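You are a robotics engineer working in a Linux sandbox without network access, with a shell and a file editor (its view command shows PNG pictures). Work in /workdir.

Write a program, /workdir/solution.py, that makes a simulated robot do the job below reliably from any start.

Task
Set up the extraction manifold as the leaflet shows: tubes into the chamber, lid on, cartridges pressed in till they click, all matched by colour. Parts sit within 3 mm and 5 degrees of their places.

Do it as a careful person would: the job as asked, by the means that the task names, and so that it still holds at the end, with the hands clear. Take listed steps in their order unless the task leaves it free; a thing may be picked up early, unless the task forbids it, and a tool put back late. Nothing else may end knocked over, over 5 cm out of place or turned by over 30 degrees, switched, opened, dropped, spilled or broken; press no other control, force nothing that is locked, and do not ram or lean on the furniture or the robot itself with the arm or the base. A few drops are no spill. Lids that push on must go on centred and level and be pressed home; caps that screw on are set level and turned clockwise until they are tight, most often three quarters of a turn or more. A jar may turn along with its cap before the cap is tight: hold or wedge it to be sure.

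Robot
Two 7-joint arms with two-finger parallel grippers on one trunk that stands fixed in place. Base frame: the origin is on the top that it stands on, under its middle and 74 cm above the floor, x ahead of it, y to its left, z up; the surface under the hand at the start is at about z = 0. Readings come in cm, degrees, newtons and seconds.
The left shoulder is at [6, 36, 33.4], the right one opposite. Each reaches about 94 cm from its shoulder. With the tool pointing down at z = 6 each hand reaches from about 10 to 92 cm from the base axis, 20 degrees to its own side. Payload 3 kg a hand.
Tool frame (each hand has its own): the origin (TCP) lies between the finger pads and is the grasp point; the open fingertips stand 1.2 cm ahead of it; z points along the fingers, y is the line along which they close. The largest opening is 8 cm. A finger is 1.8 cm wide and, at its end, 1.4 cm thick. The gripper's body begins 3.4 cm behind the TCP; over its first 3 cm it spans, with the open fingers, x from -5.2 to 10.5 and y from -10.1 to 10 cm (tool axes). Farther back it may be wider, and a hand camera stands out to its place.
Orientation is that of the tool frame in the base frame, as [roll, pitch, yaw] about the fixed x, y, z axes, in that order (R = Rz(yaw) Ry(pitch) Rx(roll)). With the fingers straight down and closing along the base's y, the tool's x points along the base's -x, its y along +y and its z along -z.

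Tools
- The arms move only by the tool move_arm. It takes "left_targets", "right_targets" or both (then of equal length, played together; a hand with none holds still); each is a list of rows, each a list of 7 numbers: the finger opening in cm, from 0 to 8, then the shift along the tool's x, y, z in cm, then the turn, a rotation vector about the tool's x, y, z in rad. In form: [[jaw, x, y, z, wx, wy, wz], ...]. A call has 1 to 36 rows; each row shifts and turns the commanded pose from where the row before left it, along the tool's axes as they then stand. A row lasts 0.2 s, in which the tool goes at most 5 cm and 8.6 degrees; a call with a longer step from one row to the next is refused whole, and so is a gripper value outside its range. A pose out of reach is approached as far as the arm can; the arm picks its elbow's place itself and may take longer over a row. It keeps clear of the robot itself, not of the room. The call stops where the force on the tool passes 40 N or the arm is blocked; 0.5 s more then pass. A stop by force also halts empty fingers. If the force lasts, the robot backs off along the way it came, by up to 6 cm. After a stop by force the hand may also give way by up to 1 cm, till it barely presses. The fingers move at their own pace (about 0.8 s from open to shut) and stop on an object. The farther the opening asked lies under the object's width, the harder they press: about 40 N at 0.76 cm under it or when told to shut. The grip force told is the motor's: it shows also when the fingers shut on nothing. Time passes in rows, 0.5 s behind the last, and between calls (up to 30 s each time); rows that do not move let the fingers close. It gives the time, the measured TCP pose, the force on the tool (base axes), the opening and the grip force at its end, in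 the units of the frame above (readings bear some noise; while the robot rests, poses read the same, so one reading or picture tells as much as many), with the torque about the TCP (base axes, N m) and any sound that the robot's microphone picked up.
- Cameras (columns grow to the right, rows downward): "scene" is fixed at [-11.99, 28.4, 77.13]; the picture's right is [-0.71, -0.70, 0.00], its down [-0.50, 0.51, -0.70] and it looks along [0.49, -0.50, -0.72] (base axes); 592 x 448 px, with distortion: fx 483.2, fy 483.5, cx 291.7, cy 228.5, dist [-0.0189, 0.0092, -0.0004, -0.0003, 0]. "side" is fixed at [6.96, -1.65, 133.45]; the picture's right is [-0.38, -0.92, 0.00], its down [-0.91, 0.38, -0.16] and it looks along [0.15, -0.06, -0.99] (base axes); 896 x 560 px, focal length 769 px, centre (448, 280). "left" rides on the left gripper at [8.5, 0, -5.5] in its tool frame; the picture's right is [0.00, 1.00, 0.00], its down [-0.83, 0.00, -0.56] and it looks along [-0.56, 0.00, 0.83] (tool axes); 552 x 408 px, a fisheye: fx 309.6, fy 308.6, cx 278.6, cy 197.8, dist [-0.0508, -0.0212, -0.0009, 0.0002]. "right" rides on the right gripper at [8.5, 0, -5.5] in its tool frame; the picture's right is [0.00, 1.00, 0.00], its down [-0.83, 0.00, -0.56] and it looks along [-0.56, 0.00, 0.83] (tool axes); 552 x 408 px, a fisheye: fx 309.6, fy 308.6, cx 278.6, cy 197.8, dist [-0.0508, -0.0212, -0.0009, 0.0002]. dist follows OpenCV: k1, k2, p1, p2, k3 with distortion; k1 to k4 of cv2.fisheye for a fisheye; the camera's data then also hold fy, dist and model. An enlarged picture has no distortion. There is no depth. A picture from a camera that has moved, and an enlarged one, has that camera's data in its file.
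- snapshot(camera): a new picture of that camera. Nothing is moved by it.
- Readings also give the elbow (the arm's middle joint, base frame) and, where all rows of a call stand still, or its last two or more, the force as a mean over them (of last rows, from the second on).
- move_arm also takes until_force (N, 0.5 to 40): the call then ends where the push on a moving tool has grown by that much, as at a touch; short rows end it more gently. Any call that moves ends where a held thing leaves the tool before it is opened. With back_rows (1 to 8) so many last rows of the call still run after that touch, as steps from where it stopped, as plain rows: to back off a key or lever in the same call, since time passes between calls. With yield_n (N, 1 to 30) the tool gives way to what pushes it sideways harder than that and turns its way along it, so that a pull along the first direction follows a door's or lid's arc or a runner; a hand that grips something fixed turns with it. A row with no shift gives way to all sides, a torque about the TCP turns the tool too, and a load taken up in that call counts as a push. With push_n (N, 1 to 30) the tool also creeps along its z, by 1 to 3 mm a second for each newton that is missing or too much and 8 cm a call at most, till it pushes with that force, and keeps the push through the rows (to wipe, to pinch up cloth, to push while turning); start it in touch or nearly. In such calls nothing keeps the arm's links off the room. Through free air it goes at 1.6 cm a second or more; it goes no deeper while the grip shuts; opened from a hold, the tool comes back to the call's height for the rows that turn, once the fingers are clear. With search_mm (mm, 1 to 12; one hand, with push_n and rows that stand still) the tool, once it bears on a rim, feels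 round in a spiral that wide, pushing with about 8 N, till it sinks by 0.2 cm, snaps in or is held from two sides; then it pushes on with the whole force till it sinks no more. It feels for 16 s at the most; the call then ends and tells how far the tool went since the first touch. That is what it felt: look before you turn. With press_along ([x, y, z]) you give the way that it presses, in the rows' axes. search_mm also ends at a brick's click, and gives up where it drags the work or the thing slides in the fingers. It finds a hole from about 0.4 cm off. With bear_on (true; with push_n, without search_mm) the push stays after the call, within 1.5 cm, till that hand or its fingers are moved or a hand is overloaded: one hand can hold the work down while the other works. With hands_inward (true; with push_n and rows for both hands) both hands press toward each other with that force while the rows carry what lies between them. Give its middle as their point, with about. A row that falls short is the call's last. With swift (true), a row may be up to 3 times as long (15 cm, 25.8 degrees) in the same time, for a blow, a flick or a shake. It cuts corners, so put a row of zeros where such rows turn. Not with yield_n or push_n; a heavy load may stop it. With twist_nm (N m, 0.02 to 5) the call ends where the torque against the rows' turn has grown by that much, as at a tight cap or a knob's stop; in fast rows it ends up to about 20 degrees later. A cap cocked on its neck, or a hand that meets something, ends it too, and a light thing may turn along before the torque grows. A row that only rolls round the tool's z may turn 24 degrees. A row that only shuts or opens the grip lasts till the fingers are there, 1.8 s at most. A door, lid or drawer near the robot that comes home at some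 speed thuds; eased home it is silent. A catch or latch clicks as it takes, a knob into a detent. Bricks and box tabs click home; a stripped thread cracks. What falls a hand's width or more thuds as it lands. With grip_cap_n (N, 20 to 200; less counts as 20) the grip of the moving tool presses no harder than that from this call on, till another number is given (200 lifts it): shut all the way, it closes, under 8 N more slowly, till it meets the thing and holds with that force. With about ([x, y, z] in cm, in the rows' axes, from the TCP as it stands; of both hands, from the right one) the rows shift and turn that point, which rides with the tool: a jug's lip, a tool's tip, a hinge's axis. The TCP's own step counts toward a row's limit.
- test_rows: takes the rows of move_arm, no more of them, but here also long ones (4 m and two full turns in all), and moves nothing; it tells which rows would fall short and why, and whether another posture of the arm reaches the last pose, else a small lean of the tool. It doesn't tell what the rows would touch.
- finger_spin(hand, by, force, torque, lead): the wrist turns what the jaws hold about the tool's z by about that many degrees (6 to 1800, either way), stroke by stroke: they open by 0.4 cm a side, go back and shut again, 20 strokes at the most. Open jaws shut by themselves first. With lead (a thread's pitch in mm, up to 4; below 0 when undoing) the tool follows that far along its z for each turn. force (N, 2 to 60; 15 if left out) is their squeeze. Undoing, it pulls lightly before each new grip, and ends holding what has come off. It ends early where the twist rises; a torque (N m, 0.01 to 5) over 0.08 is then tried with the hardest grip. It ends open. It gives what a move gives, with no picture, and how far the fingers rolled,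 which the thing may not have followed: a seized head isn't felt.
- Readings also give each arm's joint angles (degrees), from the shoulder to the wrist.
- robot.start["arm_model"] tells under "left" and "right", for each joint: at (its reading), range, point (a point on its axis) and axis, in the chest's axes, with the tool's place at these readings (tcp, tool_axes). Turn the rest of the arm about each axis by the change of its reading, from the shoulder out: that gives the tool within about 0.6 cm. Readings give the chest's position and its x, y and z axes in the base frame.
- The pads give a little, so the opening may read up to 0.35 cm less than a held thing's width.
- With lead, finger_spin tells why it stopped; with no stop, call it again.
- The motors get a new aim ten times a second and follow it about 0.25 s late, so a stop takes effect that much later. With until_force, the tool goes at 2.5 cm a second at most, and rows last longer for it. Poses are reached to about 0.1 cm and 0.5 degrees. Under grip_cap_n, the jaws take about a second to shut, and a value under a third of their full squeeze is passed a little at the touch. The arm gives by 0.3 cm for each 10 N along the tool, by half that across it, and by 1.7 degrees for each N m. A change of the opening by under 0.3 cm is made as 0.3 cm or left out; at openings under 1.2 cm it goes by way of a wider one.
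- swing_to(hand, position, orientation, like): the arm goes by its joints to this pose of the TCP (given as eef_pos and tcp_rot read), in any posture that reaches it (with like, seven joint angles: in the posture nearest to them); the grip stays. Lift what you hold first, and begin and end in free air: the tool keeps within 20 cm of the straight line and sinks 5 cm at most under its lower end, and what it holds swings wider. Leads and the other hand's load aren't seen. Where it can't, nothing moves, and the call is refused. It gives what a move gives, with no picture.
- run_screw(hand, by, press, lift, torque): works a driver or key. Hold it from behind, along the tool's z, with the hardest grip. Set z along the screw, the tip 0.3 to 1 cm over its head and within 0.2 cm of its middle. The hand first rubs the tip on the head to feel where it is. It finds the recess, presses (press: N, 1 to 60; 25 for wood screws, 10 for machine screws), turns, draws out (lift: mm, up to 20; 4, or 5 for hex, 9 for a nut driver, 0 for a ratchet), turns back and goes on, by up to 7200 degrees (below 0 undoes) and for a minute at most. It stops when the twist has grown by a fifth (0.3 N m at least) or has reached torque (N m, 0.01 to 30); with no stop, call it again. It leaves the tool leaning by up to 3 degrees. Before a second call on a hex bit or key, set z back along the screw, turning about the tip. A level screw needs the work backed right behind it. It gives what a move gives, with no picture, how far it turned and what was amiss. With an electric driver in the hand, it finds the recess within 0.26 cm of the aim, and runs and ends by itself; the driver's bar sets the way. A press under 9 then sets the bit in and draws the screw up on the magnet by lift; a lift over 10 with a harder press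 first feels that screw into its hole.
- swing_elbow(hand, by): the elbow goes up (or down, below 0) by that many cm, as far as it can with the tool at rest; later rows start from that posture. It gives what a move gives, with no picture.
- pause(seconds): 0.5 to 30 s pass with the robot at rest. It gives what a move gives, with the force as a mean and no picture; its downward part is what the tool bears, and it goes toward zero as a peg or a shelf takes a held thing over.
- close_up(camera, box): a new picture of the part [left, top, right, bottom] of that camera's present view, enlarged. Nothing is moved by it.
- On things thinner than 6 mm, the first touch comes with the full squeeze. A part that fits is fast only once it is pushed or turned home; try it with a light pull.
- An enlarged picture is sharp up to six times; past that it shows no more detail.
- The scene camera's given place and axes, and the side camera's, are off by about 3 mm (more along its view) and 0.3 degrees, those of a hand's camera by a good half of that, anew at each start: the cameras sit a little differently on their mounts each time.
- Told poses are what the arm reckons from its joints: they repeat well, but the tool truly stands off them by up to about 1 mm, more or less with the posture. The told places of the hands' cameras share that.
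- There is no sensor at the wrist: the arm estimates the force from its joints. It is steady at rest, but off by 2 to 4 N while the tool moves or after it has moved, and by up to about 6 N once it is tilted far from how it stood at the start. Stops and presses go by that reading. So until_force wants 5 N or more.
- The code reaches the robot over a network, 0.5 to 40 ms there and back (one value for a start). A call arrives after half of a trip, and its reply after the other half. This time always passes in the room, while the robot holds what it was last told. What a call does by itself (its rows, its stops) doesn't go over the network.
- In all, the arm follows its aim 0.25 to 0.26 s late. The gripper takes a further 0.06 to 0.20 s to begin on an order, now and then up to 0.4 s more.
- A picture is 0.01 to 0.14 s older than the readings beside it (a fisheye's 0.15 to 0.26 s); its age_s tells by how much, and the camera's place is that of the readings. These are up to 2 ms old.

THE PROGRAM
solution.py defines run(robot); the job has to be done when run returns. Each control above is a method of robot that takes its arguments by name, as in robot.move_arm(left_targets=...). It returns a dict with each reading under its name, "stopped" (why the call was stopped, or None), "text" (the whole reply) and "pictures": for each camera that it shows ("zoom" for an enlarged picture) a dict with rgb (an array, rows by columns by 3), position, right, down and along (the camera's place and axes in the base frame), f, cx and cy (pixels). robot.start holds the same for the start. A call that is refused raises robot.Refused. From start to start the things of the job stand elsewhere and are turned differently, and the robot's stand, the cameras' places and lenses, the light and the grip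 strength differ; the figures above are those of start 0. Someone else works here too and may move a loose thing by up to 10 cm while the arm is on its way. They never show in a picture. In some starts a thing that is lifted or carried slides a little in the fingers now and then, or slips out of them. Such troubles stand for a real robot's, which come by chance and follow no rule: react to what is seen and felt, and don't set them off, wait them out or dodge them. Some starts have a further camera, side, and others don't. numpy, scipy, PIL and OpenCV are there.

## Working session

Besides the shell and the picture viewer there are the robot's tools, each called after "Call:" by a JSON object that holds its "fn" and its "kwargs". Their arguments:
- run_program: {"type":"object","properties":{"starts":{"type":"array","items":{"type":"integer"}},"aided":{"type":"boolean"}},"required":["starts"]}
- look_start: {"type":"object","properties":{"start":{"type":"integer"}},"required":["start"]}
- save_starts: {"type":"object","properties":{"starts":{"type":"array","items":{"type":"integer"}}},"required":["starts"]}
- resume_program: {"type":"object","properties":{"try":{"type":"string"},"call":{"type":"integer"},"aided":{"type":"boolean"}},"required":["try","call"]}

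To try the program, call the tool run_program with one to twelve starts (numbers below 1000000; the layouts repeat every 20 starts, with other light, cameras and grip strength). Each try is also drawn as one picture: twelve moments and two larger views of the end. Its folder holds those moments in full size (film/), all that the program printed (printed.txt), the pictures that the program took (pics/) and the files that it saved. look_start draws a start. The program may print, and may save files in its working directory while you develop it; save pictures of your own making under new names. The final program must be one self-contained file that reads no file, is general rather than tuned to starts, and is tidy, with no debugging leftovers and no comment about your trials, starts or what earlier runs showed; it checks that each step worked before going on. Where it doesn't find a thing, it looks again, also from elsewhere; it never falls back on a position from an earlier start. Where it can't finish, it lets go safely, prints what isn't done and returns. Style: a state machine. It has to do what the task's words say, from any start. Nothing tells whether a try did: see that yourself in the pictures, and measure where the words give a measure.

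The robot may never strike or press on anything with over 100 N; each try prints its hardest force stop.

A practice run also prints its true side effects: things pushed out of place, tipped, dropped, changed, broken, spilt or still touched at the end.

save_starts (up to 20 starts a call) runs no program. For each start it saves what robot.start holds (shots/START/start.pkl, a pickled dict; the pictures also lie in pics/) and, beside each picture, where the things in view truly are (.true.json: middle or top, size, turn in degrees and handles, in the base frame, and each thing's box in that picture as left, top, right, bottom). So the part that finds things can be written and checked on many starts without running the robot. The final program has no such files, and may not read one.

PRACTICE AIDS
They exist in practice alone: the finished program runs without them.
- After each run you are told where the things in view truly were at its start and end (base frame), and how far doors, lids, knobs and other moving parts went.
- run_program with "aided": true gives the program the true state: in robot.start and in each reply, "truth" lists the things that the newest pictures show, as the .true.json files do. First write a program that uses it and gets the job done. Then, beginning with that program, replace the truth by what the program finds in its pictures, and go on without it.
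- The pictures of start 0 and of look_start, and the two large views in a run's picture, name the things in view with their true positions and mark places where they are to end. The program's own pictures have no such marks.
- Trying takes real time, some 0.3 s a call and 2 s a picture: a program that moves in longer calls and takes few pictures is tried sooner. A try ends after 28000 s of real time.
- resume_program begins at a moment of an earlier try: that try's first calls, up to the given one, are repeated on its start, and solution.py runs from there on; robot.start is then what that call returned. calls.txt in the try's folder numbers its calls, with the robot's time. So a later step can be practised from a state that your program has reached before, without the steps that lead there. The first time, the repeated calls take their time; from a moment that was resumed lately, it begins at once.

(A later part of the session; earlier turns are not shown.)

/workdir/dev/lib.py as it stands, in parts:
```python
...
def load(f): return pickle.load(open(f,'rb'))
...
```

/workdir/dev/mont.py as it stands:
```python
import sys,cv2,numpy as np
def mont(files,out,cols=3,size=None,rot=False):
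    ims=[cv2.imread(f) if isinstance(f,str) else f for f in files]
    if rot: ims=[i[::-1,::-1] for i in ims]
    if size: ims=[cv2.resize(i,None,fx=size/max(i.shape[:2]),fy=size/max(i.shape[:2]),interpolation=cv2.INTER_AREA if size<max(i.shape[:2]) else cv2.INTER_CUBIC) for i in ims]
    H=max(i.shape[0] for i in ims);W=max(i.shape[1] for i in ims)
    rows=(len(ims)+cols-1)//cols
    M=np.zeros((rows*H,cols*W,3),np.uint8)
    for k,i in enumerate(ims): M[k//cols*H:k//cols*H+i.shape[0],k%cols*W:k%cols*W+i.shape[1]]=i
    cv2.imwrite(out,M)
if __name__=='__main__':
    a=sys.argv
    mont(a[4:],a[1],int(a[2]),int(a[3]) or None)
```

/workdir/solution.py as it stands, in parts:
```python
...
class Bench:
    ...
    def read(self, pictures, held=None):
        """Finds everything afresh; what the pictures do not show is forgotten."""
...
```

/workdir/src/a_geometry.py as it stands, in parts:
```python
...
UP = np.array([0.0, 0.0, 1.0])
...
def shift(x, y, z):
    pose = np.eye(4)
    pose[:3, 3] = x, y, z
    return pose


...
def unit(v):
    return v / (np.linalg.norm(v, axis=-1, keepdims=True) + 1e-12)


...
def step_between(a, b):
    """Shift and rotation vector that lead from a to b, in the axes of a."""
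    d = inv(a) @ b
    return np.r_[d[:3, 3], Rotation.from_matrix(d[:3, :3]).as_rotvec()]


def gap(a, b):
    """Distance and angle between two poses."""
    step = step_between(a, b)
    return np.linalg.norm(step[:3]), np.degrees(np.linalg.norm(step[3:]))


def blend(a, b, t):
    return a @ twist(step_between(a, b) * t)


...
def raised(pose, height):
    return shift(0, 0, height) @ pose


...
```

```bash
cd /workdir && cat dev/hooks.py && cat dev/sum.py dev/show.py && ls runs | tail -20
```

```text
# ---- DEV HOOKS
import pickle, time, os
np.set_printoptions(precision=2, suppress=True, linewidth=200)
_LOG = open('log.txt', 'w'); _T0 = time.time(); _D = dict(n=0, job=None, truth={}, calls=0)
def _log(*a): print(*a, file=_LOG, flush=True)
def _pp(T): return f"[{T[0,3]:.2f} {T[1,3]:.2f} {T[2,3]:.2f}|z {T[0,2]:.3f} {T[1,2]:.3f} {T[2,2]:.2f}|yaw {yaw_of(T):.1f}]"
_TN = {Tube: ('collection tube', (0, 0, -3.75)), Cartridge: ('extraction cartridge', (0, 0, -3.65)), Lid: ('manifold lid', (0, 0, 1.8)), Chamber: ('manifold chamber', (1.75, 0, 4.8))}
def _truth(thing, pose):
    if type(thing) not in _TN: return ''
    name, m = _TN[type(thing)]; c = apply(pose, m); v = _D['truth'].get(name)
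    if not v: return ''
    x = min(v, key=lambda x: np.linalg.norm(c - x['centre']))
    return f"ERR {c - x['centre']} tilt {tilt_between(pose, np.eye(4)):.1f}/{x['tilt']}"
_call = Arm.call
def _hcall(self, control, **k):
    f = getattr(self.robot, control)
    class P:
        Refused = self.robot.Refused
    def g(**k):
        r = f(**k); _D['calls'] += 1
        if control != 'pause':
            rows = k.get(self.hand + '_targets', [])
            _log(f"   #{_D['calls']} t{r['clock']:.0f} {self.hand[0]} {control if control!='move_arm' else ''} n{len(rows)}", {a: b for a, b in k.items() if 'targets' not in a} or '', np.array(r[self.hand + '_eef_pos']), 'F', r[self.hand + '_ft_force'], 'w', r[self.hand + '_grip_width'], 'q' + str([round(v) for v in r[self.hand + '_joint angles']]).replace(' ', '') if len(rows) > 7 and len(k) == 1 or not rows else '', (r['stopped'] or '')[:110], r.get('heard') or '')
        return r
    robot = self.robot; self.robot = P(); setattr(self.robot, control, g)
    try: return _call(self, control, **k)
    finally: self.robot = robot
Arm.call = _hcall
def _hzoom(self, window):
    if not self.still: self.call('pause', seconds=0.5)
    r = self.robot.close_up(camera=self.hand, box=window); _D['calls'] += 1
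    if r.get('truth'):
        _D['truth'] = {}
        for x in r['truth']: _D['truth'].setdefault(x['name'], []).append(x)
    z = dict(r['pictures']['zoom']); z['n'] = _D['calls']; z['truth'] = r.get('truth')
    return z
Arm.zoom = _hzoom
_pinit = Picture.__init__
def _hpinit(self, data, *a, **k):
    _pinit(self, data, *a, **k); self.n = data['n']; self.data = data; self.gains = a[1]
Picture.__init__ = _hpinit
def _save(p):
    if not os.path.exists(f'p{p.n}.pkl'):
        pickle.dump(dict(jpg=cv2.imencode('.jpg', p.data['rgb'], [cv2.IMWRITE_JPEG_QUALITY, 97, cv2.IMWRITE_JPEG_SAMPLING_FACTOR, cv2.IMWRITE_JPEG_SAMPLING_FACTOR_444])[1], data={a: p.data[a] for a in ('f', 'cx', 'cy', 'truth')}, pose=p.pose, gains=p.gains, blockers=[(s.pose, s.half, s.radius) for s in p.blockers]), open(f'p{p.n}.pkl', 'wb'))
_fit = fit; _FITS = []
def fit(thing, guess, pictures, slack, solids=(), reach=0.5):
    r = _fit(thing, guess, pictures, slack, solids, reach)
    for p in pictures: _save(p)
    if not _D.get('quiet'):
        name = getattr(thing, 'name', 'pads'); d = gap(guess, r[0])
        _log(f"  fit{len(_FITS)} {name} p{[p.n for p in pictures]} share {r[1]:.2f} hits {r[2]:.0f} moved {d[0]:.2f}/{d[1]:.1f}", _pp(r[0]), _truth(thing, r[0]))
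        _FITS.append(dict(name=name, guess=guess, pics=[p.n for p in pictures], slack=slack, solids=[(s.pose, s.half, s.radius) for s in solids], reach=reach, result=r, state=_D.get('state'), tool={a.hand: a.pose for a in _D['job'].arms}))
        pickle.dump(_FITS, open('fits.pkl', 'wb'))
    return r
_read = Bench.read
def _hread(self, pictures, *a):
    _D['quiet'] = True; t = time.time(); _read(self, pictures, *a); _D['quiet'] = False
    _log(f'  read {[p.n for p in pictures]} {time.time()-t:.0f}s')
    for th in self.things: _log('    ', th.name, None if th.pose is None else _pp(th.pose))
Bench.read = _hread
def _wrap(name):
    f = getattr(Job, name)
    def g(self):
        _D['job'] = self; _D['state'] = name
        _log(f"== {name.upper()} {getattr(self.part, 'name', '')} #{_D['calls']} real {time.time()-_T0:.0f}")
        try: r = f(self)
        except Trouble as e: _log('!! TROUBLE', name, e); raise
        if r in (State.INSPECT, State.FETCH):
            k = self.pick; m = inv(k.grip)[:3, 2]
            _log(f"  pick {k.part.name} {k.arm.hand} tilt {np.degrees(np.arctan2(-m[0], -m[2])):.0f} depth {-k.grip[2,3]:.1f} open {k.opening} regrip {k.regrip}", _pp(k.part.pose @ k.grip))
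        return r
    setattr(Job, name, g)
for _s in list(State)[:-1]: _wrap(_s.name.lower())
_sweep = Pilot.sweep
def _hsweep(self, arm, goal, posture):
    _sweep(self, arm, goal, posture); d = gap(arm.pose, goal)
    if np.abs(arm.joints - posture).max() > 20 or d[0] > 0.4 or d[1] > 3: _log('  POSTURE want', posture.round(), 'got', arm.joints.round(), _pp(goal), f'off {d[0]:.1f}/{d[1]:.0f}')
Pilot.sweep = _hsweep
_height = Job.height
def _hheight(self):
    h = _height(self); _log(f'  height {h:.2f}'); return h
Job.height = _hheight
_refit = Arm.refit
def _hrefit(self, picture):
    _D['quiet'] = True; before = self.held
    try: _refit(self, picture)
    finally: _D['quiet'] = False
    h = self.held; ax = h[:3, 2]; fit(self.part, self.part.pose, [picture], [0.01] * 6, reach=0.1)
    _log(f"  inhand x {h[0,3]-self.taken[0,3]:+.2f} z {h[2,3]-self.taken[2,3]:+.2f} turned {gap(h, self.taken)[1]:.1f}")
Arm.refit = _hrefit
def _hrehearse(self, *poses):
    r = self.robot.test_rows(**{self.hand + '_targets': self.rows(poses, 3.0)[:36]}); _D['calls'] += 1
    if 'fall short' in r['text']:
        _log('  REHEARSE', r['text'][:400]); raise OutOfReach(self, poses[-1])
Arm.rehearse = _hrehearse
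import sys,re,glob
# short digest of a try's log: python3 dev/sum.py 015
for d in sorted(sum([glob.glob(f'/workdir/runs/{a}*') for a in sys.argv[1:]],[])):
    L=open(d+'/log.txt').read().split('\n'); print('##',d.split('/')[-1]); out=[];low={};st=''
    for i,l in enumerate(L):
        if l.startswith('=='):
            w=l.split(); st=w[1]; last=l
            if st in('INSPECT',): out.append('\n '+''.join(x[0] for x in w[2:-3])+w[-3]+':')
            if st not in('CHOOSE',): out.append({'INSPECT':'i','FETCH':'f','ALIGN':'a','INSERT':'n','CHECK':'c'}.get(st,st))
        elif l.startswith('!!'): out.append(f'\n   L{i+1} '+l+'\n   ')
        elif 'POSTURE' in l and not l.endswith(('0.0/0','0.1/0','0.2/0','0.1/1','0.2/1','0.0/1')): out.append(f'[short L{i+1} {l.split()[-1]}]')
        elif l.startswith('  pick') and st=='INSPECT': w=l.split(); k=w.index('tilt'); out.append(f"({w[k-1][0]} t{w[k+1]} d{w[k+3]} o{w[k+5]}{' R' if w[k+7]=='True' else ''})")
        elif l.startswith('  fit'):
            m=re.match(r'  fit(\d+) (.*?) p\[.*share (\S+) hits (\S+)',l); k=(st[:3],m[2].split()[-1][:4])
            if k not in low or float(m[3])<low[k][0]: low[k]=(float(m[3]),m[4],m[1])
        elif l.startswith('   #'):
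            if 'snap' in l: out.append('snap')
            if 'search_mm' in l: out.append('SEARCH')
            if ' swing_to' in l: out.append('SWING')
            if 'stopped' in l and 'as much as was asked' not in l: out.append(f'[STOP L{i+1}]')
        elif l.startswith('  height') and L[i+1].startswith('   #') and 'n1 ' in L[i+1]: out.append('h'+l.split()[1])
    print(' '.join(out)); print(' low:',' '.join(f'{a}.{b}={v[0]}/{v[1]}@{v[2]}' for (a,b),v in low.items()),'|',last.split('#')[1])
# python3 dev/show.py out.png cols size 015_start1:55 ...   (fit numbers; suffix c = crop, r = raw)
exec(open('/workdir/dev/lib.py').read())
ims=[];size=int(sys.argv[3])
for a in sys.argv[4:]:
    r,ns=a.split(':');d=rundir(r);F=load(d+'/fits.pkl')
    for n in ns.split(','):
        if n[0]=='p': im=np.clip(rpic(d,int(n[1:])).rgb[:,:,::-1],0,255).astype(np.uint8);ims.append(im);continue
        f=F[int(n.rstrip('cr'))]
        for k in f['pics']:
            p=rpic(d,k);p.blockers+=[Solid(*s) for s in f['solids']]
            ims.append(draw(p,[] if 'r' in n else [(thing_of(f['name']),f['result'][0])],1,size if 'c' in n else None))
cols=int(sys.argv[2]);out=np.zeros((-(-len(ims)//cols)*size,cols*size,3),np.uint8)
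for i,im in enumerate(ims):
    s=size/max(im.shape[:2]);im=cv2.resize(im,None,fx=s,fy=s,interpolation=cv2.INTER_AREA)
    out[i//cols*size:,i%cols*size:][:im.shape[0],:im.shape[1]]=im[:size,:size]
cv2.imwrite(sys.argv[1],out)
015_start0
015_start1
015_start8
016_start0
017_start0
017_start20
018_start0
019_start0
019_start10
019_start5
019_start8
020_start8
021_start11
021_start18
021_start19
021_start2
021_start3
021_start4
021_start6
021_start7
```

```bash
cd /workdir && grep -n "STATE INSERT\|INSERT\|insert" runs/021_start11/log.txt | head -40; sed -n 230,262p runs/021_start11/calls.txt | cut -c1-220
```

```text
67:== INSERT yellow tube #59 real 203
119:== INSERT red tube #97 real 266
163:== INSERT green tube #130 real 324
214:== INSERT blue tube #167 real 379
266:== INSERT lid #206 real 432
319:== INSERT blue cartridge #245 real 498
331:!! TROUBLE insert the blue cartridge is not seen in the fingers
230 353.0 s move_arm
231 353.7 s move_arm
232 355.4 s move_arm
233 357.6 s move_arm
234 359.5 s move_arm
235 361.1 s swing_elbow
236 362.4 s move_arm
237 363.4 s pause
238 363.5 s close_up
239 363.7 s test_rows
240 365.6 s move_arm
241 366.6 s pause
242 366.7 s close_up
243 367.8 s move_arm
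244 368.9 s pause
245 368.9 s close_up
246 371.8 s move_arm
247 381.1 s move_arm
248 385.1 s move_arm
249 389.6 s move_arm
250 390.7 s move_arm
251 391.8 s pause
252 391.8 s close_up
253 393.1 s move_arm
254 400.9 s move_arm
255 405.9 s move_arm
256 409.4 s move_arm
257 410.4 s pause
258 410.4 s close_up
259 412.9 s move_arm
260 414.0 s pause
261 414.0 s close_up
262 416.7 s move_arm
```

```bash
cd /workdir && sed -n 296,335p runs/021_start11/log.txt | cut -c1-260; echo; grep -h -A9 "== INSERT .* cartridge" runs/021_start{2,3,4,7,18,19}/log.txt | grep -v "^--" | grep -E "INSERT|until_force': (6|27|34)|search|height" | cut -c1-200 | head -150
```

```text
  fit54 blue cartridge p[220, 223, 228] share 0.80 hits 213 moved 0.03/0.3 [32.68 -32.44 8.29|z 0.007 -0.004 1.00|yaw 0.0] ERR [-0.05  0.07 -0.06] tilt 0.5/0
   #229 t352 l  n8 {'until_force': 9} [ 32.64 -32.44   6.8 ] F [0.5, 1.0, 0.0] w 3.21   
   #230 t353 l  n1 {'grip_cap_n': 20} [ 32.64 -32.43   6.88] F [1.4, -0.2, -0.5] w 1.45   
   #231 t354 l  n1 {'grip_cap_n': 200} [ 32.65 -32.43   6.88] F [1.1, -0.3, -0.6] w 1.45   
   #232 t355 l  n6  [ 32.74 -32.41   9.88] F [0.2, 0.1, -1.3] w 1.45   
   #233 t358 l  n8  [ 32.68 -32.46  20.41] F [0.7, -0.1, -1.6] w 1.45 q[32,46,47,87,-39,53,-166]  
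== CHOOSE blue cartridge #233 real 475
== ALIGN blue cartridge #233 real 475
   #234 t360 l  n12  [ 21.94 -24.68  20.44] F [1.5, -1.4, -1.3] w 1.45 q[28,31,53,111,-38,51,-160]  
   #235 t361 l swing_elbow n0 {'hand': 'left', 'by': 7.754154844156631} [ 21.87 -24.6   20.37] F [0.6, 0.4, -1.8] w 1.45 q[64,20,13,113,-12,43,-176]  
  POSTURE want [  72.   -5.    3.  146.   -1.   29. -174.] got [  64.   20.   13.  113.  -12.   43. -176.] [18.47 -10.31 21.63|z 0.052 -0.152 -0.99|yaw -69.7] off 14.7/12
   #236 t362 l  n4  [ 18.46 -10.32  21.59] F [0.9, -1.0, -1.7] w 1.45   
  fit55 blue cartridge p[238] share 0.79 hits 60 moved 0.00/0.0 [18.48 -10.37 23.05|z 0.002 -0.007 1.00|yaw 110.1] ERR [-0.03 -0.04  0.  ] tilt 0.4/0
  inhand x -0.00 z -0.05 turned 0.2
  fit56 lid p[238] share 0.97 hits 129 moved 0.03/0.1 [24.04 -8.15 8.98|z 0.001 0.000 1.00|yaw -159.8] ERR [-0.05  0.05 -0.02] tilt 0.1/0
   #240 t366 l  n7 {'until_force': 9} [ 18.44 -10.2   18.97] F [1.5, -0.1, 0.0] w 1.45   
  fit57 blue cartridge p[242] share 0.82 hits 62 moved 0.00/0.0 [18.45 -10.18 20.43|z 0.012 -0.012 1.00|yaw 110.6] ERR [ 0.    0.06 -0.02] tilt 1.0/0
  inhand x -0.03 z -0.04 turned 0.7
  fit58 lid p[242] share 0.96 hits 120 moved 0.03/0.1 [24.04 -8.14 8.97|z 0.001 -0.000 1.00|yaw -159.7] ERR [-0.05  0.06 -0.03] tilt 0.1/0
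   #243 t368 l  n2 {'until_force': 9} [ 18.4  -10.28  18.87] F [1.1, -0.1, -0.9] w 1.45   
  fit59 blue cartridge p[245] share 0.80 hits 61 moved 0.00/0.0 [18.39 -10.26 20.34|z -0.002 -0.004 1.00|yaw 110.2] ERR [ 0.    0.05 -0.01] tilt 0.2/1
  inhand x -0.00 z -0.05 turned 0.7
  fit60 lid p[245] share 0.96 hits 118 moved 0.03/0.1 [24.05 -8.15 8.97|z 0.001 -0.000 1.00|yaw -159.7] ERR [-0.05  0.05 -0.03] tilt 0.1/0
== INSERT blue cartridge #245 real 498
  height 1.31
   #246 t372 l  n23 {'until_force': 6} [ 18.41 -10.31  18.39] F [0.7, 1.2, 0.2] w 1.45  stopped in row 11 (left hand): the force on the tool changed by as much as was asked; the commanded pose now l 
  height 0.82
   #247 t381 l  n3 {'push_n': 20, 'search_mm': 3.5, 'press_along': [-0.18395135061272017, 0.00514661393677109, 0.9829218753149925]} [ 17.83 -10.36  17.46] F [1.0, -0.7, -0.6] w 1.45  stopped in row 3 (left hand): it sank and bears again, or is held from two si
  height -0.11
  height -0.11
   #248 t385 l  n20 {'until_force': 27} [ 17.81 -10.44  17.45] F [0.2, 0.8, -0.5] w 1.45  stopped in row 17 (left hand): the force on the tool changed by as much as was asked; the commanded pose now l 
  height -0.12
  height -0.12
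   #249 t390 l  n20 {'until_force': 34} [ 17.97 -10.71  17.38] F [2.2, 3.8, 27.1] w 1.45   
   #250 t391 l  n3  [ 17.89 -10.38  17.33] F [1.9, -0.1, -2.2] w 1.45   
!! TROUBLE insert the blue cartridge is not seen in the fingers
== RECOVER blue cartridge #252 real 539
   #253 t393 l  n3  [ 17.87 -10.38  20.42] F [1.4, 1.1, -0.9] w 1.45   
   #254 t401 l  n36  [53.16 24.71 47.59] F [0.9, -0.2, -1.4] w 1.45 q[16,-20,-1,121,-4,69,-63]  
   #255 t406 l  n22  [40.91 52.4  63.84] F [2.9, 0.8, -2.2] w 1.45 q[-13,-30,-8,105,-5,95,4]  

== INSERT green cartridge #240 real 500
  height 1.35
   #241 t379 l  n24 {'until_force': 6} [29.43  0.32 18.92] F [0.3, -0.8, 1.5] w 1.44  stopped in row 14 (left hand): the force on the tool changed by as much as was asked; the commanded pose now l 
  height 0.69
  height 0.69
  height 0.69
   #242 t385 l  n32 {'until_force': 27} [29.43  0.28 18.26] F [-0.9, 0.2, 2.5] w 1.44  stopped in row 25 (left hand): the force on the tool changed by as much as was asked; the commanded pose now l sn
== INSERT yellow cartridge #274 real 554
  height 1.41
   #275 t432 l  n25 {'until_force': 6} [32.98  2.21 18.09] F [-0.6, -0.6, 0.7] w 1.55  stopped in row 17 (left hand): the force on the tool changed by as much as was asked; the commanded pose now l 
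  height 0.47
  height 0.47
  height 0.47
   #276 t438 l  n29 {'until_force': 27} [33.01  2.15 17.53] F [0.2, 0.5, 0.3] w 1.55  stopped in row 26 (left hand): the force on the tool changed by as much as was asked; the commanded pose now l sna
== INSERT blue cartridge #329 real 676
  height 1.36
   #330 t541 r  n24 {'until_force': 6} [25.79 -1.49 18.18] F [1.9, 2.1, 0.6] w 1.48  stopped in row 16 (right hand): the force on the tool changed by as much as was asked; the commanded pose now  
  height 0.52
  height 0.52
  height 0.52
   #331 t546 r  n29 {'until_force': 27} [25.83 -1.53 17.49] F [0.0, 1.4, -0.2] w 1.48  stopped in row 24 (right hand): the force on the tool changed by as much as was asked; the commanded pose now  sn
== INSERT red cartridge #380 real 776
  height 1.33
   #381 t641 r  n24 {'until_force': 6} [36.49  3.96 18.19] F [-0.1, 0.6, 0.0] w 1.55  stopped in row 16 (right hand): the force on the tool changed by as much as was asked; the commanded pose now  
  height 0.58
  height 0.58
  height 0.58
   #382 t647 r  n30 {'until_force': 27} [36.54  3.91 17.52] F [1.2, 1.6, 1.2] w 1.52  stopped in row 27 (right hand): the force on the tool changed by as much as was asked; the commanded pose now  sna
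== INSERT green cartridge #236 real 480
  height 1.33
   #237 t360 l  n24 {'until_force': 6} [25.31  4.75 18.4 ] F [0.3, -0.8, 0.9] w 1.45  stopped in row 9 (left hand): the force on the tool changed by as much as was asked; the commanded pose now li 
  height 0.78
   #238 t366 l  n3 {'push_n': 20, 'search_mm': 3.5, 'press_along': [0.1702094991660326, -1.2006664533725345e-16, 0.9854078984834903]} [25.47  4.46 17.44] F [-2.2, 0.6, 1.7] w 1.45  stopped in row 3 (l
== INSERT yellow cartridge #270 real 533
  height 1.39
   #271 t416 l  n25 {'until_force': 6} [28.89  6.65 18.29] F [-0.4, -0.7, -0.2] w 1.53  stopped in row 13 (left hand): the force on the tool changed by as much as was asked; the commanded pose now l 
  height 0.74
   #272 t433 l  n3 {'push_n': 20, 'search_mm': 3.5, 'press_along': [-0.01919744239968967, -0.008724927303661567, 0.9997776422029333]} [28.6   6.43 17.47] F [4.7, -2.1, 5.0] w 1.45   
  height -0.08
  height -0.08
   #273 t437 l  n21 {'until_force': 27} [28.57  6.46 17.28] F [2.4, -3.4, 0.2] w 1.45  stopped in row 17 (left hand): the force on the tool changed by as much as was asked; the commanded pose now l sn
== INSERT red cartridge #323 real 687
  height 1.32
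   #324 t537 r  n24 {'until_force': 6} [32.35  8.68 18.42] F [0.7, -0.5, 0.3] w 1.56  stopped in row 11 (right hand): the force on the tool changed by as much as was asked; the commanded pose now  
  height 0.76
   #325 t546 r  n3 {'push_n': 20, 'search_mm': 3.5, 'press_along': [-0.029666244085110757, -0.0017445601772797237, 0.9995583377030429]} [32.03  8.36 17.3 ] F [3.9, 1.0, 2.0] w 1.56  stopped in row 3 (
== INSERT red cartridge #375 real 776
  height -0.15
   #376 t624 l  n3 {'until_force': 6} [31.94  8.28 17.58] F [-0.5, 0.1, 3.9] w 1.53   
  height -0.16
   #377 t641 l  n3 {'push_n': 20, 'search_mm': 3.5, 'press_along': [-0.052335956242943855, 0.05922509625214353, 0.996871774932996]} [32.14  8.12 17.38] F [1.7, 0.1, 5.6] w 1.45   
  height -0.36
  height -0.36
   #378 t645 l  n17 {'until_force': 27} [32.16  8.03 17.35] F [2.2, -0.7, 0.8] w 1.45  stopped in row 16 (left hand): the force on the tool changed by as much as was asked; the commanded pose now l 
  height -0.39
  height -0.39
== INSERT blue cartridge #232 real 471
  height 1.36
   #233 t391 l  n24 {'until_force': 6} [23.56 -4.59 18.35] F [-0.5, 0.5, 1.9] w 1.54  stopped in row 10 (left hand): the force on the tool changed by as much as was asked; the commanded pose now l 
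  height 0.79
   #234 t395 l  n3 {'push_n': 20, 'search_mm': 3.5, 'press_along': [-0.01570731731182068, 0.0017451130490691385, 0.9998751095828478]} [23.52 -4.64 17.47] F [-0.5, -3.4, 0.6] w 1.54  stopped in row 3 (
== INSERT green cartridge #266 real 526
  height 1.42
   #267 t447 l  n25 {'until_force': 6} [26.16 -7.21 18.46] F [0.2, -1.5, 1.9] w 1.54  stopped in row 13 (left hand): the force on the tool changed by as much as was asked; the commanded pose now l 
  height 0.79
   #268 t457 l  n3 {'push_n': 20, 'search_mm': 3.5, 'press_along': [-0.020942419883356957, -0.005234815498026479, 0.9997669787286089]} [26.55 -7.4  17.47] F [-1.0, -0.6, 3.5] w 1.45  stopped in row 3 
== INSERT yellow cartridge #343 real 750
  height 1.35
   #344 t636 l  n24 {'until_force': 6} [ 29.17 -10.22  18.49] F [1.1, -0.4, 3.2] w 1.45  stopped in row 10 (left hand): the force on the tool changed by as much as was asked; the commanded pose now l 
  height 0.85
   #345 t640 l  n3 {'push_n': 20, 'search_mm': 3.5, 'press_along': [-0.033155178388526274, -0.0017443688121863514, 0.9994486936924135]} [ 29.02 -10.07  17.94] F [-0.6, -2.2, 1.8] w 1.45  stopped in ro
  height 0.30
  height 0.30
   #346 t645 l  n26 {'until_force': 27} [ 29.11 -10.15  17.56] F [1.0, -5.1, 1.3] w 1.45  stopped in row 22 (left hand): the force on the tool changed by as much as was asked; the commanded pose now l
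== INSERT red cartridge #421 real 936
  height 1.34
   #422 t802 l  n24 {'until_force': 6} [ 31.84 -12.82  18.26] F [0.7, -1.0, 1.1] w 1.48  stopped in row 15 (left hand): the force on the tool changed by as much as was asked; the commanded pose now l 
  height 0.62
  height 0.62
  height 0.62
   #423 t808 l  n31 {'until_force': 27} [ 31.83 -12.84  17.62] F [1.2, -2.3, -0.3] w 1.45  stopped in row 29 (left hand): the force on the tool changed by as much as was asked; the commanded pose now 
== INSERT blue cartridge #235 real 493
  height 1.45
   #236 t374 l  n25 {'until_force': 6} [21.9  -2.23 18.16] F [1.4, -0.9, 0.5] w 1.56  stopped in row 17 (left hand): the force on the tool changed by as much as was asked; the commanded pose now l 
  height 0.59
  height 0.59
  height 0.59
   #237 t379 l  n30 {'until_force': 27} [21.93 -2.26 17.55] F [0.5, -0.9, 2.2] w 1.56  stopped in row 25 (left hand): the force on the tool changed by as much as was asked; the commanded pose now l sn
== INSERT green cartridge #269 real 552
  height 1.53
   #270 t427 l  n27 {'until_force': 6} [25.16 -0.61 18.48] F [-0.1, -0.7, 0.2] w 1.44  stopped in row 13 (left hand): the force on the tool changed by as much as was asked; the commanded pose now l 
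  height 0.91
   #271 t431 l  n3 {'push_n': 20, 'search_mm': 3.5, 'press_along': [8.273019208385411e-20, -0.0034906514152236367, 0.9999939076577903]} [25.24 -0.71 17.47] F [0.5, -0.6, 2.6] w 1.44  stopped in row 3 
== INSERT red cartridge #306 real 612
  height 1.39
   #307 t481 l  n25 {'until_force': 6} [32.48  2.71 18.32] F [0.0, -0.9, 0.6] w 1.45  stopped in row 14 (left hand): the force on the tool changed by as much as was asked; the commanded pose now l 
  height 0.69
  height 0.69
  height 0.69
   #308 t486 l  n32 {'until_force': 27} [32.48  2.66 17.71] F [-0.6, -0.2, 1.4] w 1.45  stopped in row 25 (left hand): the force on the tool changed by as much as was asked; the commanded pose now l s
== INSERT yellow cartridge #362 real 746
  height 1.36
   #363 t606 l  n24 {'until_force': 6} [29.07  1.01 18.23] F [0.8, -0.9, 2.6] w 1.54  stopped in row 15 (left hand): the force on the tool changed by as much as was asked; the commanded pose now l 
  height 0.59
  height 0.59
  height 0.59
   #364 t612 l  n30 {'until_force': 27} [29.13  0.91 17.54] F [-0.3, -0.7, 1.7] w 1.54  stopped in row 26 (left hand): the force on the tool changed by as much as was asked; the commanded pose now l s
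== INSERT yellow cartridge #241 real 472
  height 1.36
   #242 t372 l  n24 {'until_force': 6} [25.87 -3.19 18.48] F [-0.6, 1.3, 0.0] w 1.54  stopped in row 11 (left hand): the force on the tool changed by as much as was asked; the commanded pose now l 
  height 0.84
   #243 t376 l  n3 {'push_n': 20, 'search_mm': 3.5, 'press_along': [-0.02268733357278135, -1.2294167075602578e-16, 0.9997426093226983]} [25.96 -3.31 17.57] F [-0.2, 1.1, 0.8] w 1.54  stopped in row 3 
== INSERT blue cartridge #320 real 651
  height 1.37
   #321 t536 r  n24 {'until_force': 6} [26.41  4.69 18.09] F [0.4, -1.4, 0.4] w 1.54  stopped in row 16 (right hand): the force on the tool changed by as much as was asked; the commanded pose now  
  height 0.51
  height 0.51
  height 0.51
   #322 t542 r  n29 {'until_force': 27} [26.42  4.74 17.51] F [0.2, 1.4, 2.6] w 1.54  stopped in row 24 (right hand): the force on the tool changed by as much as was asked; the commanded pose now  sna
== INSERT green cartridge #374 real 778
  height 1.37
   #375 t643 l  n24 {'until_force': 6} [26.22  0.77 18.33] F [-1.5, -0.4, 1.4] w 1.43  stopped in row 12 (left hand): the force on the tool changed by as much as was asked; the commanded pose now l 
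  height 0.70
  height 0.70
  height 0.70
   #376 t649 l  n32 {'until_force': 27} [26.2   0.76 17.42] F [-0.5, -1.4, 1.6] w 1.43  stopped in row 29 (left hand): the force on the tool changed by as much as was asked; the commanded pose now l s
== INSERT red cartridge #431 real 896
  height 1.35
   #432 t755 r  n24 {'until_force': 6} [25.62 -7.37 18.52] F [-0.2, 0.3, 1.8] w 1.54  stopped in row 12 (right hand): the force on the tool changed by as much as was asked; the commanded pose now  
  height 0.80
   #433 t761 r  n3 {'push_n': 20, 'search_mm': 3.5, 'press_along': [-0.18051914525055995, 0.003433305146568373, 0.983565478559398]} [25.53 -7.61 17.61] F [-0.8, -1.5, 3.9] w 1.52  stopped in row 3 (ri
== INSERT green cartridge #236 real 454
  height 1.36
   #237 t354 l  n24 {'until_force': 6} [27.82  4.31 18.17] F [-0.5, -0.8, 3.1] w 1.44  stopped in row 16 (left hand): the force on the tool changed by as much as was asked; the commanded pose now l 
  height 0.52
  height 0.52
  height 0.52
   #238 t360 l  n29 {'until_force': 27} [27.82  4.28 17.5 ] F [0.4, -0.7, 1.4] w 1.44  stopped in row 26 (left hand): the force on the tool changed by as much as was asked; the commanded pose now l sn
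== INSERT yellow cartridge #270 real 512
  height 1.37
   #271 t406 l  n24 {'until_force': 6} [24.5   6.47 18.05] F [0.8, 0.5, 1.8] w 1.44  stopped in row 16 (left hand): the force on the tool changed by as much as was asked; the commanded pose now l 
  height 0.46
  height 0.46
  height 0.46
   #272 t412 l  n29 {'until_force': 27} [24.56  6.3  17.39] F [1.9, -2.1, 2.0] w 1.44  stopped in row 26 (left hand): the force on the tool changed by as much as was asked; the commanded pose now l sn
== INSERT red cartridge #320 real 631
  height 1.39
   #321 t511 r  n25 {'until_force': 6} [20.93  8.55 18.47] F [-0.2, 0.4, 2.2] w 1.44  stopped in row 12 (right hand): the force on the tool changed by as much as was asked; the commanded pose now  
  height 0.85
   #322 t520 r  n3 {'push_n': 20, 'search_mm': 3.5, 'press_along': [-0.005235963831419577, 0.006981164600572869, 0.9999619232868695]} [20.84  9.03 17.39] F [-0.7, -0.7, 4.6] w 1.44  stopped in row 3 (
```

```bash
cd /workdir && grep -rh "commanded pose now" runs/*/printed.txt | head -3 | cut -c1-600; ls runs/021_start11 | head -20; cat dev/lib.py | head -40; cat dev/ed.py
```

```text
STOP stopped in row 12 (right hand): the force on the tool changed by as much as was asked; the commanded pose now lies on the row's line, as far along as the tool got
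STOP stopped in row 12 (right hand): the force on the tool changed by as much as was asked; the commanded pose now lies on the row's line, as far along as the tool got
STOP stopped in row 12 (right hand): the force on the tool changed by as much as was asked; the commanded pose now lies on the row's line, as far along as the tool got
calls.txt
film
film.png
fits.pkl
log.txt
p104.pkl
p107.pkl
p110.pkl
p113.pkl
p118.pkl
p12.pkl
p126.pkl
p130.pkl
p137.pkl
p140.pkl
p144.pkl
p147.pkl
p15.pkl
p152.pkl
p160.pkl
import glob,pickle,sys,os
sys.path.insert(0,'/workdir/dev')
for _f in sorted(glob.glob('/workdir/src/*.py')): exec(compile(open(_f).read(),_f,'exec'))
from mont import mont
np.set_printoptions(precision=3,suppress=True,linewidth=170)
def load(f): return pickle.load(open(f,'rb'))
MOUNT=shift(8.5,0,-5.5)@turn('y',-34.2)@turn('z',90)
def draw(p,items,scale=1,crop=None):
    im=np.clip(p.rgb[:,:,::-1],0,255).astype(np.uint8)
    im=cv2.resize(im,None,fx=scale,fy=scale,interpolation=cv2.INTER_CUBIC);U=[]
    for thing,pose in items:
        t=p.trace(thing,pose,())
        if not len(t[0]):continue
        u=(p.project(t[0])+.5)*scale;U.append(u)
        for a in u: cv2.circle(im,(int(a[0]*4-2),int(a[1]*4-2)),4,(255,0,255),-1,cv2.LINE_AA,2)
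    if crop and U:
        U=np.vstack(U);c=(U.min(0)+U.max(0))/2;r=np.ptp(U,axis=0).max()/2*1.3+10
        im=cv2.resize(cv2.getRectSubPix(im,(int(2*r),int(2*r)),tuple(c)),(crop,crop),interpolation=cv2.INTER_CUBIC)
    return im
def tool_of(read,h):
    T=shift(*read[h+'_eef_pos']);T[:3,:3]=Rotation.from_euler('xyz',read[h+'_tcp_rot'],degrees=True).as_matrix();return T
_M=load('/workdir/dev/mounts.pkl')
def gains_of(s,h):
    return 140/np.median(np.vstack([load(f'/workdir/data/{s}/z{h}{k}.pkl')['pic']['rgb'].reshape(-1,3)[::7] for k in range(3)]),0)
_G={}
def pic(s,n):
    d=load(f'/workdir/data/{s}/{n}.pkl');h=d['hand'][0]
    if (s,h) not in _G:_G[s,h]=gains_of(s,h)
    return Picture(d['pic'],d['tool']@_M[s,h],_G[s,h],placed(finger_solids(d['jaw']),d['tool']))
def truth(s):
    T={}
    for n in('zr0','zr1','zr2','zl0','zl1','zl2','t0'):
        t=load(f'/workdir/data/{s}/{n}.pkl')['truth']
        for k in set(x['name'] for x in t):
            v=[x for x in t if x['name']==k]
            if len(v)>len(T.get(k,[])):T[k]=v
    return T
def rundir(a): return sorted(glob.glob(f'/workdir/runs/{a}*'))[0]
def rpic(d,n):
    x=load(f'{d}/p{n}.pkl');data=dict(x['data'],rgb=cv2.imdecode(x['jpg'],1))
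def sub(path, old, new):
    path = '/workdir/' + path
    s = open(path).read()
    assert s.count(old) == 1, (path, old, s.count(old))
    open(path, 'w').write(s.replace(old, new))
def between(path, first, last, new):
    path = '/workdir/' + path
    s = open(path).read()
    i = s.index(first); j = len(s) if last is None else s.index(last, i)
    open(path, 'w').write(s[:i] + new + s[j:])
```

```bash
cd /workdir && cat > dev/x_probe.py <<'EOF'

import pickle
def run(robot):
    R = dict(robot.start)
    hand = min(('left', 'right'), key=lambda h: R[h + '_eef_pos'][2])
    def pose():
        p = shift(*R[hand + '_eef_pos']); p[:3, :3] = Rotation.from_euler('xyz', R[hand + '_tcp_rot'], degrees=True).as_matrix(); return p
    def go(goals, pace, **k):
        rows, at = [], pose()
        for g in goals:
            d, a = gap(at, g); n = int(np.ceil(max(d / pace, a / 8, 1)))
            s = [blend(at, g, i / n) for i in range(n + 1)]
            rows += [[0.0, *step_between(a, b).tolist()] for a, b in zip(s, s[1:])]; at = g
        r = robot.move_arm(**{hand + '_targets': rows[:36]}, **k); R.update(r); return r
    p0 = pose(); out = []
    ex = unit(p0[:3, 0] * [1, 1, 0]); ey = np.cross(ex, UP)
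    log = open('log.txt', 'w')
    def truth(tag):
        r = robot.close_up(camera=hand, box=[200, 150, 360, 310])
        t = [(x['name'], x['centre'], x.get('tilt')) for x in r.get('truth', []) if x['name'] in ('manifold lid', 'extraction cartridge')]
        out.append((tag, r['pictures']['zoom'], pose(), r.get('truth')))
        print(tag, t, file=log, flush=True)
    truth('start')
    for i, x in enumerate(np.arange(-3, 4) * 0.07):
        for y in (np.arange(-3, 4) * 0.07)[::1 if i % 2 else -1]:
            g = shift(*(x * ex + y * ey - 0.15 * UP)) @ p0
            up = pose(); up[2, 3] = g[2, 3]
            go([up, g, g], 0.5)
            a = pose()[:3, 3] - p0[:3, 3]
            r = go([raised(g, -0.85)], 0.07, until_force=6)
            b = pose()[:3, 3] - p0[:3, 3]
            print(f"aim {x:+.2f} {y:+.2f} from {a@ex:+.2f} {a@ey:+.2f} to {b@ex:+.2f} {b@ey:+.2f} z {b[2]:+.2f}", bool(r['stopped']), r[hand + '_ft_force'], r[hand + '_wrist_torque'], r.get('heard'), f"t{r['clock']:.0f}", file=log, flush=True)
        truth(f'row{i}')
    up = pose(); up[2, 3] = p0[2, 3]; go([up, p0, p0], 0.5); robot.pause(seconds=0.5); truth('end')
    pickle.dump(out, open('out.pkl', 'wb'))
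EOF
cat src/a_geometry.py dev/x_probe.py > solution.py && python3 -c "import ast;ast.parse(open('solution.py').read())" && echo ok
```

```text
ok
```

Call:
{"fn": "resume_program", "kwargs": {"try": "021_start11", "call": 245, "aided": true}}

```text
start 11: the program ran to its end; ended at 541 s after 109 calls; force stops 0; side effects: sm cartridge blue is still touched; picture: runs/022_start11/film.png
truly, at the start (base frame, cm): manifold chamber middle [22.5, -8.8, 4.8], turned -160.0 degrees; collection tube middle [23.4, 17.9, 4.6], turned -94.0 degrees; collection tube middle [23.2, 13.5, 4.6], turned -94.0 degrees; collection tube middle [22.9, 9.2, 4.6], turned -94.0 degrees; collection tube middle [22.6, 4.8, 4.6], turned -94.0 degrees; manifold lid middle [24.9, -37.9, 2.6], turned -99.0 degrees; extraction cartridge middle [32.7, -32.5, 4.7], turned -99.0 degrees; extraction cartridge middle [32.0, -36.8, 4.7], turned -99.0 degrees; extraction cartridge middle [31.3, -41.1, 4.7], turned -99.0 degrees; extraction cartridge middle [30.6, -45.5, 4.7], turned -99.0 degrees; manifold leaflet middle [57.7, -16.1, 13.3], turned -90.0 degrees; cartridge holder middle [26.5, -38.1, 1.0], turned -99.0 degrees; lens wipe box middle [59.0, -61.0, 3.5], turned -97.0 degrees
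truly, at the end (base frame, cm): manifold chamber middle [22.5, -8.8, 4.8], turned -160.0 degrees; collection tube middle [22.3, -9.0, 4.8], turned -74.0 degrees; collection tube middle [29.8, -6.1, 4.8], turned -118.0 degrees; collection tube middle [18.5, -10.3, 4.8], turned -74.0 degrees; collection tube middle [26.0, -7.5, 4.8], turned -89.0 degrees; manifold lid middle [24.1, -8.3, 11.2], turned -160.0 degrees; extraction cartridge middle [18.5, -10.3, 16.6], turned -92.0 degrees; extraction cartridge middle [32.0, -36.8, 4.7], turned -99.0 degrees; extraction cartridge middle [31.3, -41.1, 4.7], turned -99.0 degrees; extraction cartridge middle [30.6, -45.5, 4.7], turned -99.0 degrees; collection tube holder middle [23.0, 11.3, 1.7], turned -93.0 degrees; cartridge holder middle [26.5, -38.1, 1.0], turned -99.0 degrees; manifold leaflet middle [57.7, -16.1, 13.3], turned -90.0 degrees
```

```bash
cd /workdir && cat runs/022_start11/log.txt | cut -c1-200
```

```text
start [('manifold lid', [24.1, -8.2, 10.8], 0), ('extraction cartridge', [18.4, -10.3, 16.7], 1), ('extraction cartridge', [32.0, -36.8, 4.7], 0), ('extraction cartridge', [31.3, -41.1, 4.7], 0), ('ex
aim -0.21 +0.21 from -0.24 +0.13 to -0.24 +0.27 z -0.48 True [1.7, 0.5, -0.2] [-0.07, -0.07, 0.1] None t372
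aim -0.21 +0.14 from -0.27 +0.09 to -0.19 +0.06 z -0.77 True [2.2, 0.7, -0.5] [-0.04, 0.09, -0.03] None t377
aim -0.21 +0.07 from -0.23 +0.15 to -0.20 +0.15 z -0.23 True [1.6, 0.3, -0.5] [-0.22, 0.1, -0.05] None t379
aim -0.21 +0.00 from -0.17 +0.03 to -0.27 -0.06 z -0.75 True [1.1, 0.8, 0.6] [-0.18, -0.03, 0.11] None t383
aim -0.21 -0.07 from -0.16 -0.03 to -0.24 -0.01 z -0.75 True [0.6, 0.0, -0.4] [-0.06, -0.1, 0.22] None t388
aim -0.21 -0.14 from -0.24 -0.18 to -0.19 -0.10 z -0.72 True [1.1, 0.4, 0.0] [-0.17, 0.18, 0.09] None t392
aim -0.21 -0.21 from -0.24 -0.23 to -0.20 -0.18 z -0.73 True [-0.1, -0.4, -0.6] [-0.13, 0.25, 0.18] None t396
row0 [('manifold lid', [24.2, -8.2, 10.8], 0), ('extraction cartridge', [18.5, -10.1, 16.0], 2), ('extraction cartridge', [32.0, -36.8, 4.7], 0), ('extraction cartridge', [31.3, -41.1, 4.7], 0), ('ext
aim -0.14 -0.21 from -0.20 -0.22 to -0.16 -0.18 z -0.74 True [-1.9, -0.3, 0.4] [-0.15, 0.44, 0.08] None t400
aim -0.14 -0.14 from -0.17 -0.24 to -0.10 -0.12 z -0.74 True [0.3, 0.5, -0.5] [-0.21, 0.12, 0.02] None t404
aim -0.14 -0.07 from -0.14 -0.17 to -0.14 -0.05 z -0.72 False [1.9, 0.6, 1.5] [-0.03, 0.07, 0.03] None t408
aim -0.14 +0.00 from -0.13 -0.03 to -0.13 -0.06 z -0.45 True [0.7, 3.0, -1.3] [-0.32, -0.12, -0.12] None t411
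aim -0.14 +0.07 from -0.13 +0.14 to -0.12 +0.15 z -0.19 True [1.7, 0.3, -1.0] [-0.14, 0.08, -0.08] None t414
aim -0.14 +0.14 from -0.11 +0.15 to -0.12 +0.13 z -0.19 True [1.4, 0.4, -0.9] [-0.18, 0.18, 0.02] None t417
aim -0.14 +0.21 from -0.24 +0.21 to -0.17 +0.25 z -0.21 True [2.0, -0.6, -0.9] [0.0, 0.16, 0.07] None t420
row1 [('manifold lid', [23.8, -8.3, 11.1], 2), ('extraction cartridge', [18.1, -10.2, 16.5], 2), ('extraction cartridge', [32.0, -36.8, 4.7], 0), ('extraction cartridge', [31.3, -41.1, 4.7], 0), ('ext
aim -0.07 +0.21 from -0.08 +0.16 to -0.08 +0.16 z -0.22 True [0.9, 0.3, -1.3] [-0.07, 0.13, 0.0] None t422
aim -0.07 +0.14 from -0.10 +0.19 to -0.07 +0.21 z -0.23 True [2.0, 0.4, -1.7] [0.01, 0.16, -0.05] None t424
aim -0.07 +0.07 from -0.06 +0.02 to -0.07 -0.01 z -0.75 True [1.7, 0.9, 0.6] [-0.19, 0.13, 0.07] None t428
aim -0.07 +0.00 from -0.06 +0.04 to -0.03 +0.05 z -0.22 True [1.7, 0.4, -1.8] [-0.19, 0.04, -0.09] None t431
aim -0.07 -0.07 from -0.16 -0.09 to -0.05 -0.10 z -0.72 False [-0.4, 3.0, 1.8] [0.19, 0.18, 0.31] None t435
aim -0.07 -0.14 from -0.03 -0.09 to -0.06 -0.15 z -0.72 True [1.0, 0.5, 0.5] [-0.09, 0.14, 0.02] None t439
aim -0.07 -0.21 from -0.04 -0.21 to -0.08 -0.16 z -0.70 True [-0.3, 1.2, -0.5] [-0.19, 0.23, 0.19] None t443
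row2 [('manifold lid', [24.2, -8.2, 10.8], 0), ('extraction cartridge', [18.5, -10.2, 16.0], 2), ('extraction cartridge', [32.0, -36.8, 4.7], 0), ('extraction cartridge', [31.3, -41.1, 4.7], 0), ('ext
aim +0.00 -0.21 from -0.01 -0.24 to -0.01 -0.15 z -0.72 True [-1.7, 2.0, 0.4] [0.17, 0.3, 0.03] None t447
aim +0.00 -0.14 from +0.05 -0.24 to -0.09 -0.19 z -0.71 True [1.0, 0.0, -0.2] [-0.02, 0.01, 0.04] None t451
aim +0.00 -0.07 from +0.08 -0.10 to -0.03 -0.11 z -0.72 False [1.0, 2.8, 4.5] [0.01, -0.06, 0.01] None t455
aim +0.00 +0.00 from -0.02 -0.05 to +0.00 -0.04 z -0.44 True [2.0, 0.8, -1.0] [-0.09, 0.14, -0.1] None t458
aim +0.00 +0.07 from +0.01 +0.10 to +0.05 +0.13 z -0.17 True [2.2, 1.1, -0.7] [-0.1, -0.12, -0.05] None t461
aim +0.00 +0.14 from -0.03 +0.20 to -0.02 +0.21 z -0.22 True [2.2, 1.2, -0.4] [-0.11, 0.23, -0.03] None t464
aim +0.00 +0.21 from -0.03 +0.20 to -0.00 +0.21 z -0.22 True [1.7, 0.1, 0.6] [0.01, 0.14, 0.01] None t466
row3 [('manifold lid', [23.8, -8.3, 11.1], 2), ('extraction cartridge', [18.2, -10.3, 16.5], 1), ('extraction cartridge', [32.0, -36.8, 4.7], 0), ('extraction cartridge', [31.3, -41.1, 4.7], 0), ('ext
aim +0.07 +0.21 from +0.05 +0.12 to +0.07 +0.14 z -0.21 True [1.9, 1.1, 0.1] [-0.27, 0.23, -0.27] None t469
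aim +0.07 +0.14 from +0.05 +0.15 to +0.07 +0.14 z -0.22 True [2.0, -0.2, -1.4] [0.02, -0.2, 0.08] None t472
aim +0.07 +0.07 from +0.06 +0.14 to +0.06 +0.13 z -0.21 True [1.2, 0.8, -1.7] [-0.05, -0.2, 0.0] None t475
aim +0.07 +0.00 from +0.08 +0.01 to +0.00 -0.01 z -0.73 True [1.7, 1.2, -1.1] [-0.15, 0.09, 0.1] None t479
aim +0.07 -0.07 from +0.11 -0.03 to +0.07 -0.08 z -0.74 True [1.8, 1.5, -0.1] [-0.35, -0.03, 0.22] None t483
aim +0.07 -0.14 from +0.11 -0.11 to +0.01 -0.12 z -0.72 True [0.8, -0.2, -0.8] [-0.06, 0.0, 0.06] None t488
aim +0.07 -0.21 from +0.10 -0.21 to +0.10 -0.18 z -0.62 True [-0.7, 1.5, -0.9] [-0.09, 0.1, -0.03] None t491
row4 [('manifold lid', [24.2, -8.3, 10.9], 1), ('extraction cartridge', [18.6, -10.3, 16.1], 1), ('extraction cartridge', [32.0, -36.8, 4.7], 0), ('extraction cartridge', [31.3, -41.1, 4.7], 0), ('ext
aim +0.14 -0.21 from +0.18 -0.17 to +0.09 -0.18 z -0.71 True [1.0, 0.3, -0.3] [-0.02, 0.16, 0.28] None t495
aim +0.14 -0.14 from +0.12 -0.23 to +0.06 -0.15 z -0.69 True [0.6, 1.2, -0.6] [-0.01, 0.01, 0.01] None t499
aim +0.14 -0.07 from +0.21 -0.13 to +0.08 -0.05 z -0.69 True [1.0, 1.9, 0.3] [-0.14, 0.24, 0.27] None t503
aim +0.14 +0.00 from +0.17 -0.00 to +0.11 -0.01 z -0.70 True [1.0, 1.9, -0.1] [-0.13, 0.12, 0.02] None t507
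aim +0.14 +0.07 from +0.19 +0.03 to +0.11 -0.01 z -0.70 True [1.5, 1.9, -0.9] [-0.01, -0.04, 0.05] None t511
aim +0.14 +0.14 from +0.17 +0.25 to +0.16 +0.25 z -0.21 True [1.4, 0.3, -1.7] [-0.07, 0.02, -0.06] None t514
aim +0.14 +0.21 from +0.13 +0.17 to +0.16 +0.18 z -0.19 True [0.6, 1.1, -0.8] [-0.26, -0.14, 0.01] None t517
row5 [('manifold lid', [23.9, -8.3, 11.1], 2), ('extraction cartridge', [18.3, -10.4, 16.5], 1), ('extraction cartridge', [32.0, -36.8, 4.7], 0), ('extraction cartridge', [31.3, -41.1, 4.7], 0), ('ext
aim +0.21 +0.21 from +0.17 +0.25 to +0.17 +0.26 z -0.23 True [1.4, 2.6, -1.8] [-0.38, 0.01, -0.13] None t520
aim +0.21 +0.14 from +0.22 +0.11 to +0.24 +0.13 z -0.22 True [0.6, 2.2, -0.9] [-0.36, 0.05, -0.14] None t522
aim +0.21 +0.07 from +0.22 -0.02 to +0.20 -0.00 z -0.34 True [1.4, 3.0, -1.0] [-0.18, 0.02, 0.07] None t525
aim +0.21 +0.00 from +0.21 +0.01 to +0.17 -0.02 z -0.42 True [2.6, 0.5, -1.0] [-0.2, 0.09, 0.08] None t528
aim +0.21 -0.07 from +0.30 +0.03 to +0.22 +0.04 z -0.21 True [1.3, 1.9, -0.5] [-0.08, 0.12, -0.18] None t531
aim +0.21 -0.14 from +0.22 -0.12 to +0.17 -0.18 z -0.71 True [-1.0, 3.0, -0.2] [-0.02, 0.19, 0.04] None t534
aim +0.21 -0.21 from +0.28 -0.18 to +0.17 -0.13 z -0.71 True [-0.4, 2.2, 0.5] [0.03, 0.17, 0.17] None t538
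row6 [('manifold lid', [24.2, -8.3, 10.8], 0), ('extraction cartridge', [18.6, -10.3, 16.0], 0), ('extraction cartridge', [32.0, -36.8, 4.7], 0), ('extraction cartridge', [31.3, -41.1, 4.7], 0), ('ext
end [('manifold lid', [24.1, -8.3, 11.2], 2), ('extraction cartridge', [18.5, -10.3, 16.6], 1), ('extraction cartridge', [32.0, -36.8, 4.7], 0), ('extraction cartridge', [31.3, -41.1, 4.7], 0), ('extr
```

```bash
cd /workdir && python3 - <<'EOF'
s=open('dev/x_probe.py').read()
i=s.index("    truth('start')")
s=s[:i]+'''    truth('start')
    def probe(x, y, hard):
        g = shift(*(x * ex + y * ey - 0.2 * UP)) @ p0
        up = pose(); up[2, 3] = g[2, 3]
        go([up, g, g], 0.5)
        for f, d in ((6, 0.85), (30, 2.0))[:1 + hard]:
            a = pose()[:3, 3] - p0[:3, 3]
            r = go([raised(pose(), -d)], 0.07, until_force=f)
            b = pose()[:3, 3] - p0[:3, 3]
            print(f"{f} aim {x:+.2f} {y:+.2f} from {a@ex:+.2f} {a@ey:+.2f} to {b@ex:+.2f} {b@ey:+.2f} z {b[2]:+.2f}", bool(r['stopped']), r[hand + '_ft_force'], r.get('heard'), f"t{r['clock']:.0f}", file=log, flush=True)
        return b[2] < -0.63
    for x, y in PROBES:
        hit = probe(x, y, HARD)
        if HARD or hit: truth('')
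        if hit: break
    pickle.dump(out, open('out.pkl', 'wb'))
'''
s=s.replace("if x['name'] in ('manifold lid', 'extraction cartridge')]","if x['name'] in ('manifold lid', 'extraction cartridge') and x['centre'][2] > 9]")
open('dev/x_probe.py','w').write(s)
EOF
(cat src/a_geometry.py dev/x_probe.py; echo "HARD=1; PROBES=[(0.25,0.03),(0.15,0.03),(0.08,0.03),(0.02,0.03),(-0.03,0.03),(-0.08,0.03),(-0.13,0.03),(-0.18,0.03)]") > solution.py && python3 -c "import ast;ast.parse(open('solution.py').read())" && echo ok; python3 -c "
import pickle
o=pickle.load(open('runs/022_start11/out.pkl','rb'))
print([x for x in o[0][3] if x['centre'][2]>9])"
```

```text
ok
[{'name': 'manifold lid', 'centre': [24.1, -8.2, 10.8], 'size': [18.0, 8.0, 3.6], 'yaw': -160.0, 'tilt': 0, 'foot_top_z': [9.0, 12.6]}, {'name': 'extraction cartridge', 'centre': [18.4, -10.3, 16.7], 'size': [2.1, 2.1, 7.3], 'yaw': -92.0, 'tilt': 1, 'foot_top_z': [13.0, 20.4]}, {'name': 'manifold leaflet', 'centre': [57.7, -16.1, 13.3], 'size': [42.0, 19.3, 26.5], 'yaw': -90.0, 'tilt': 0, 'foot_top_z': [0.0, 26.5]}]
```

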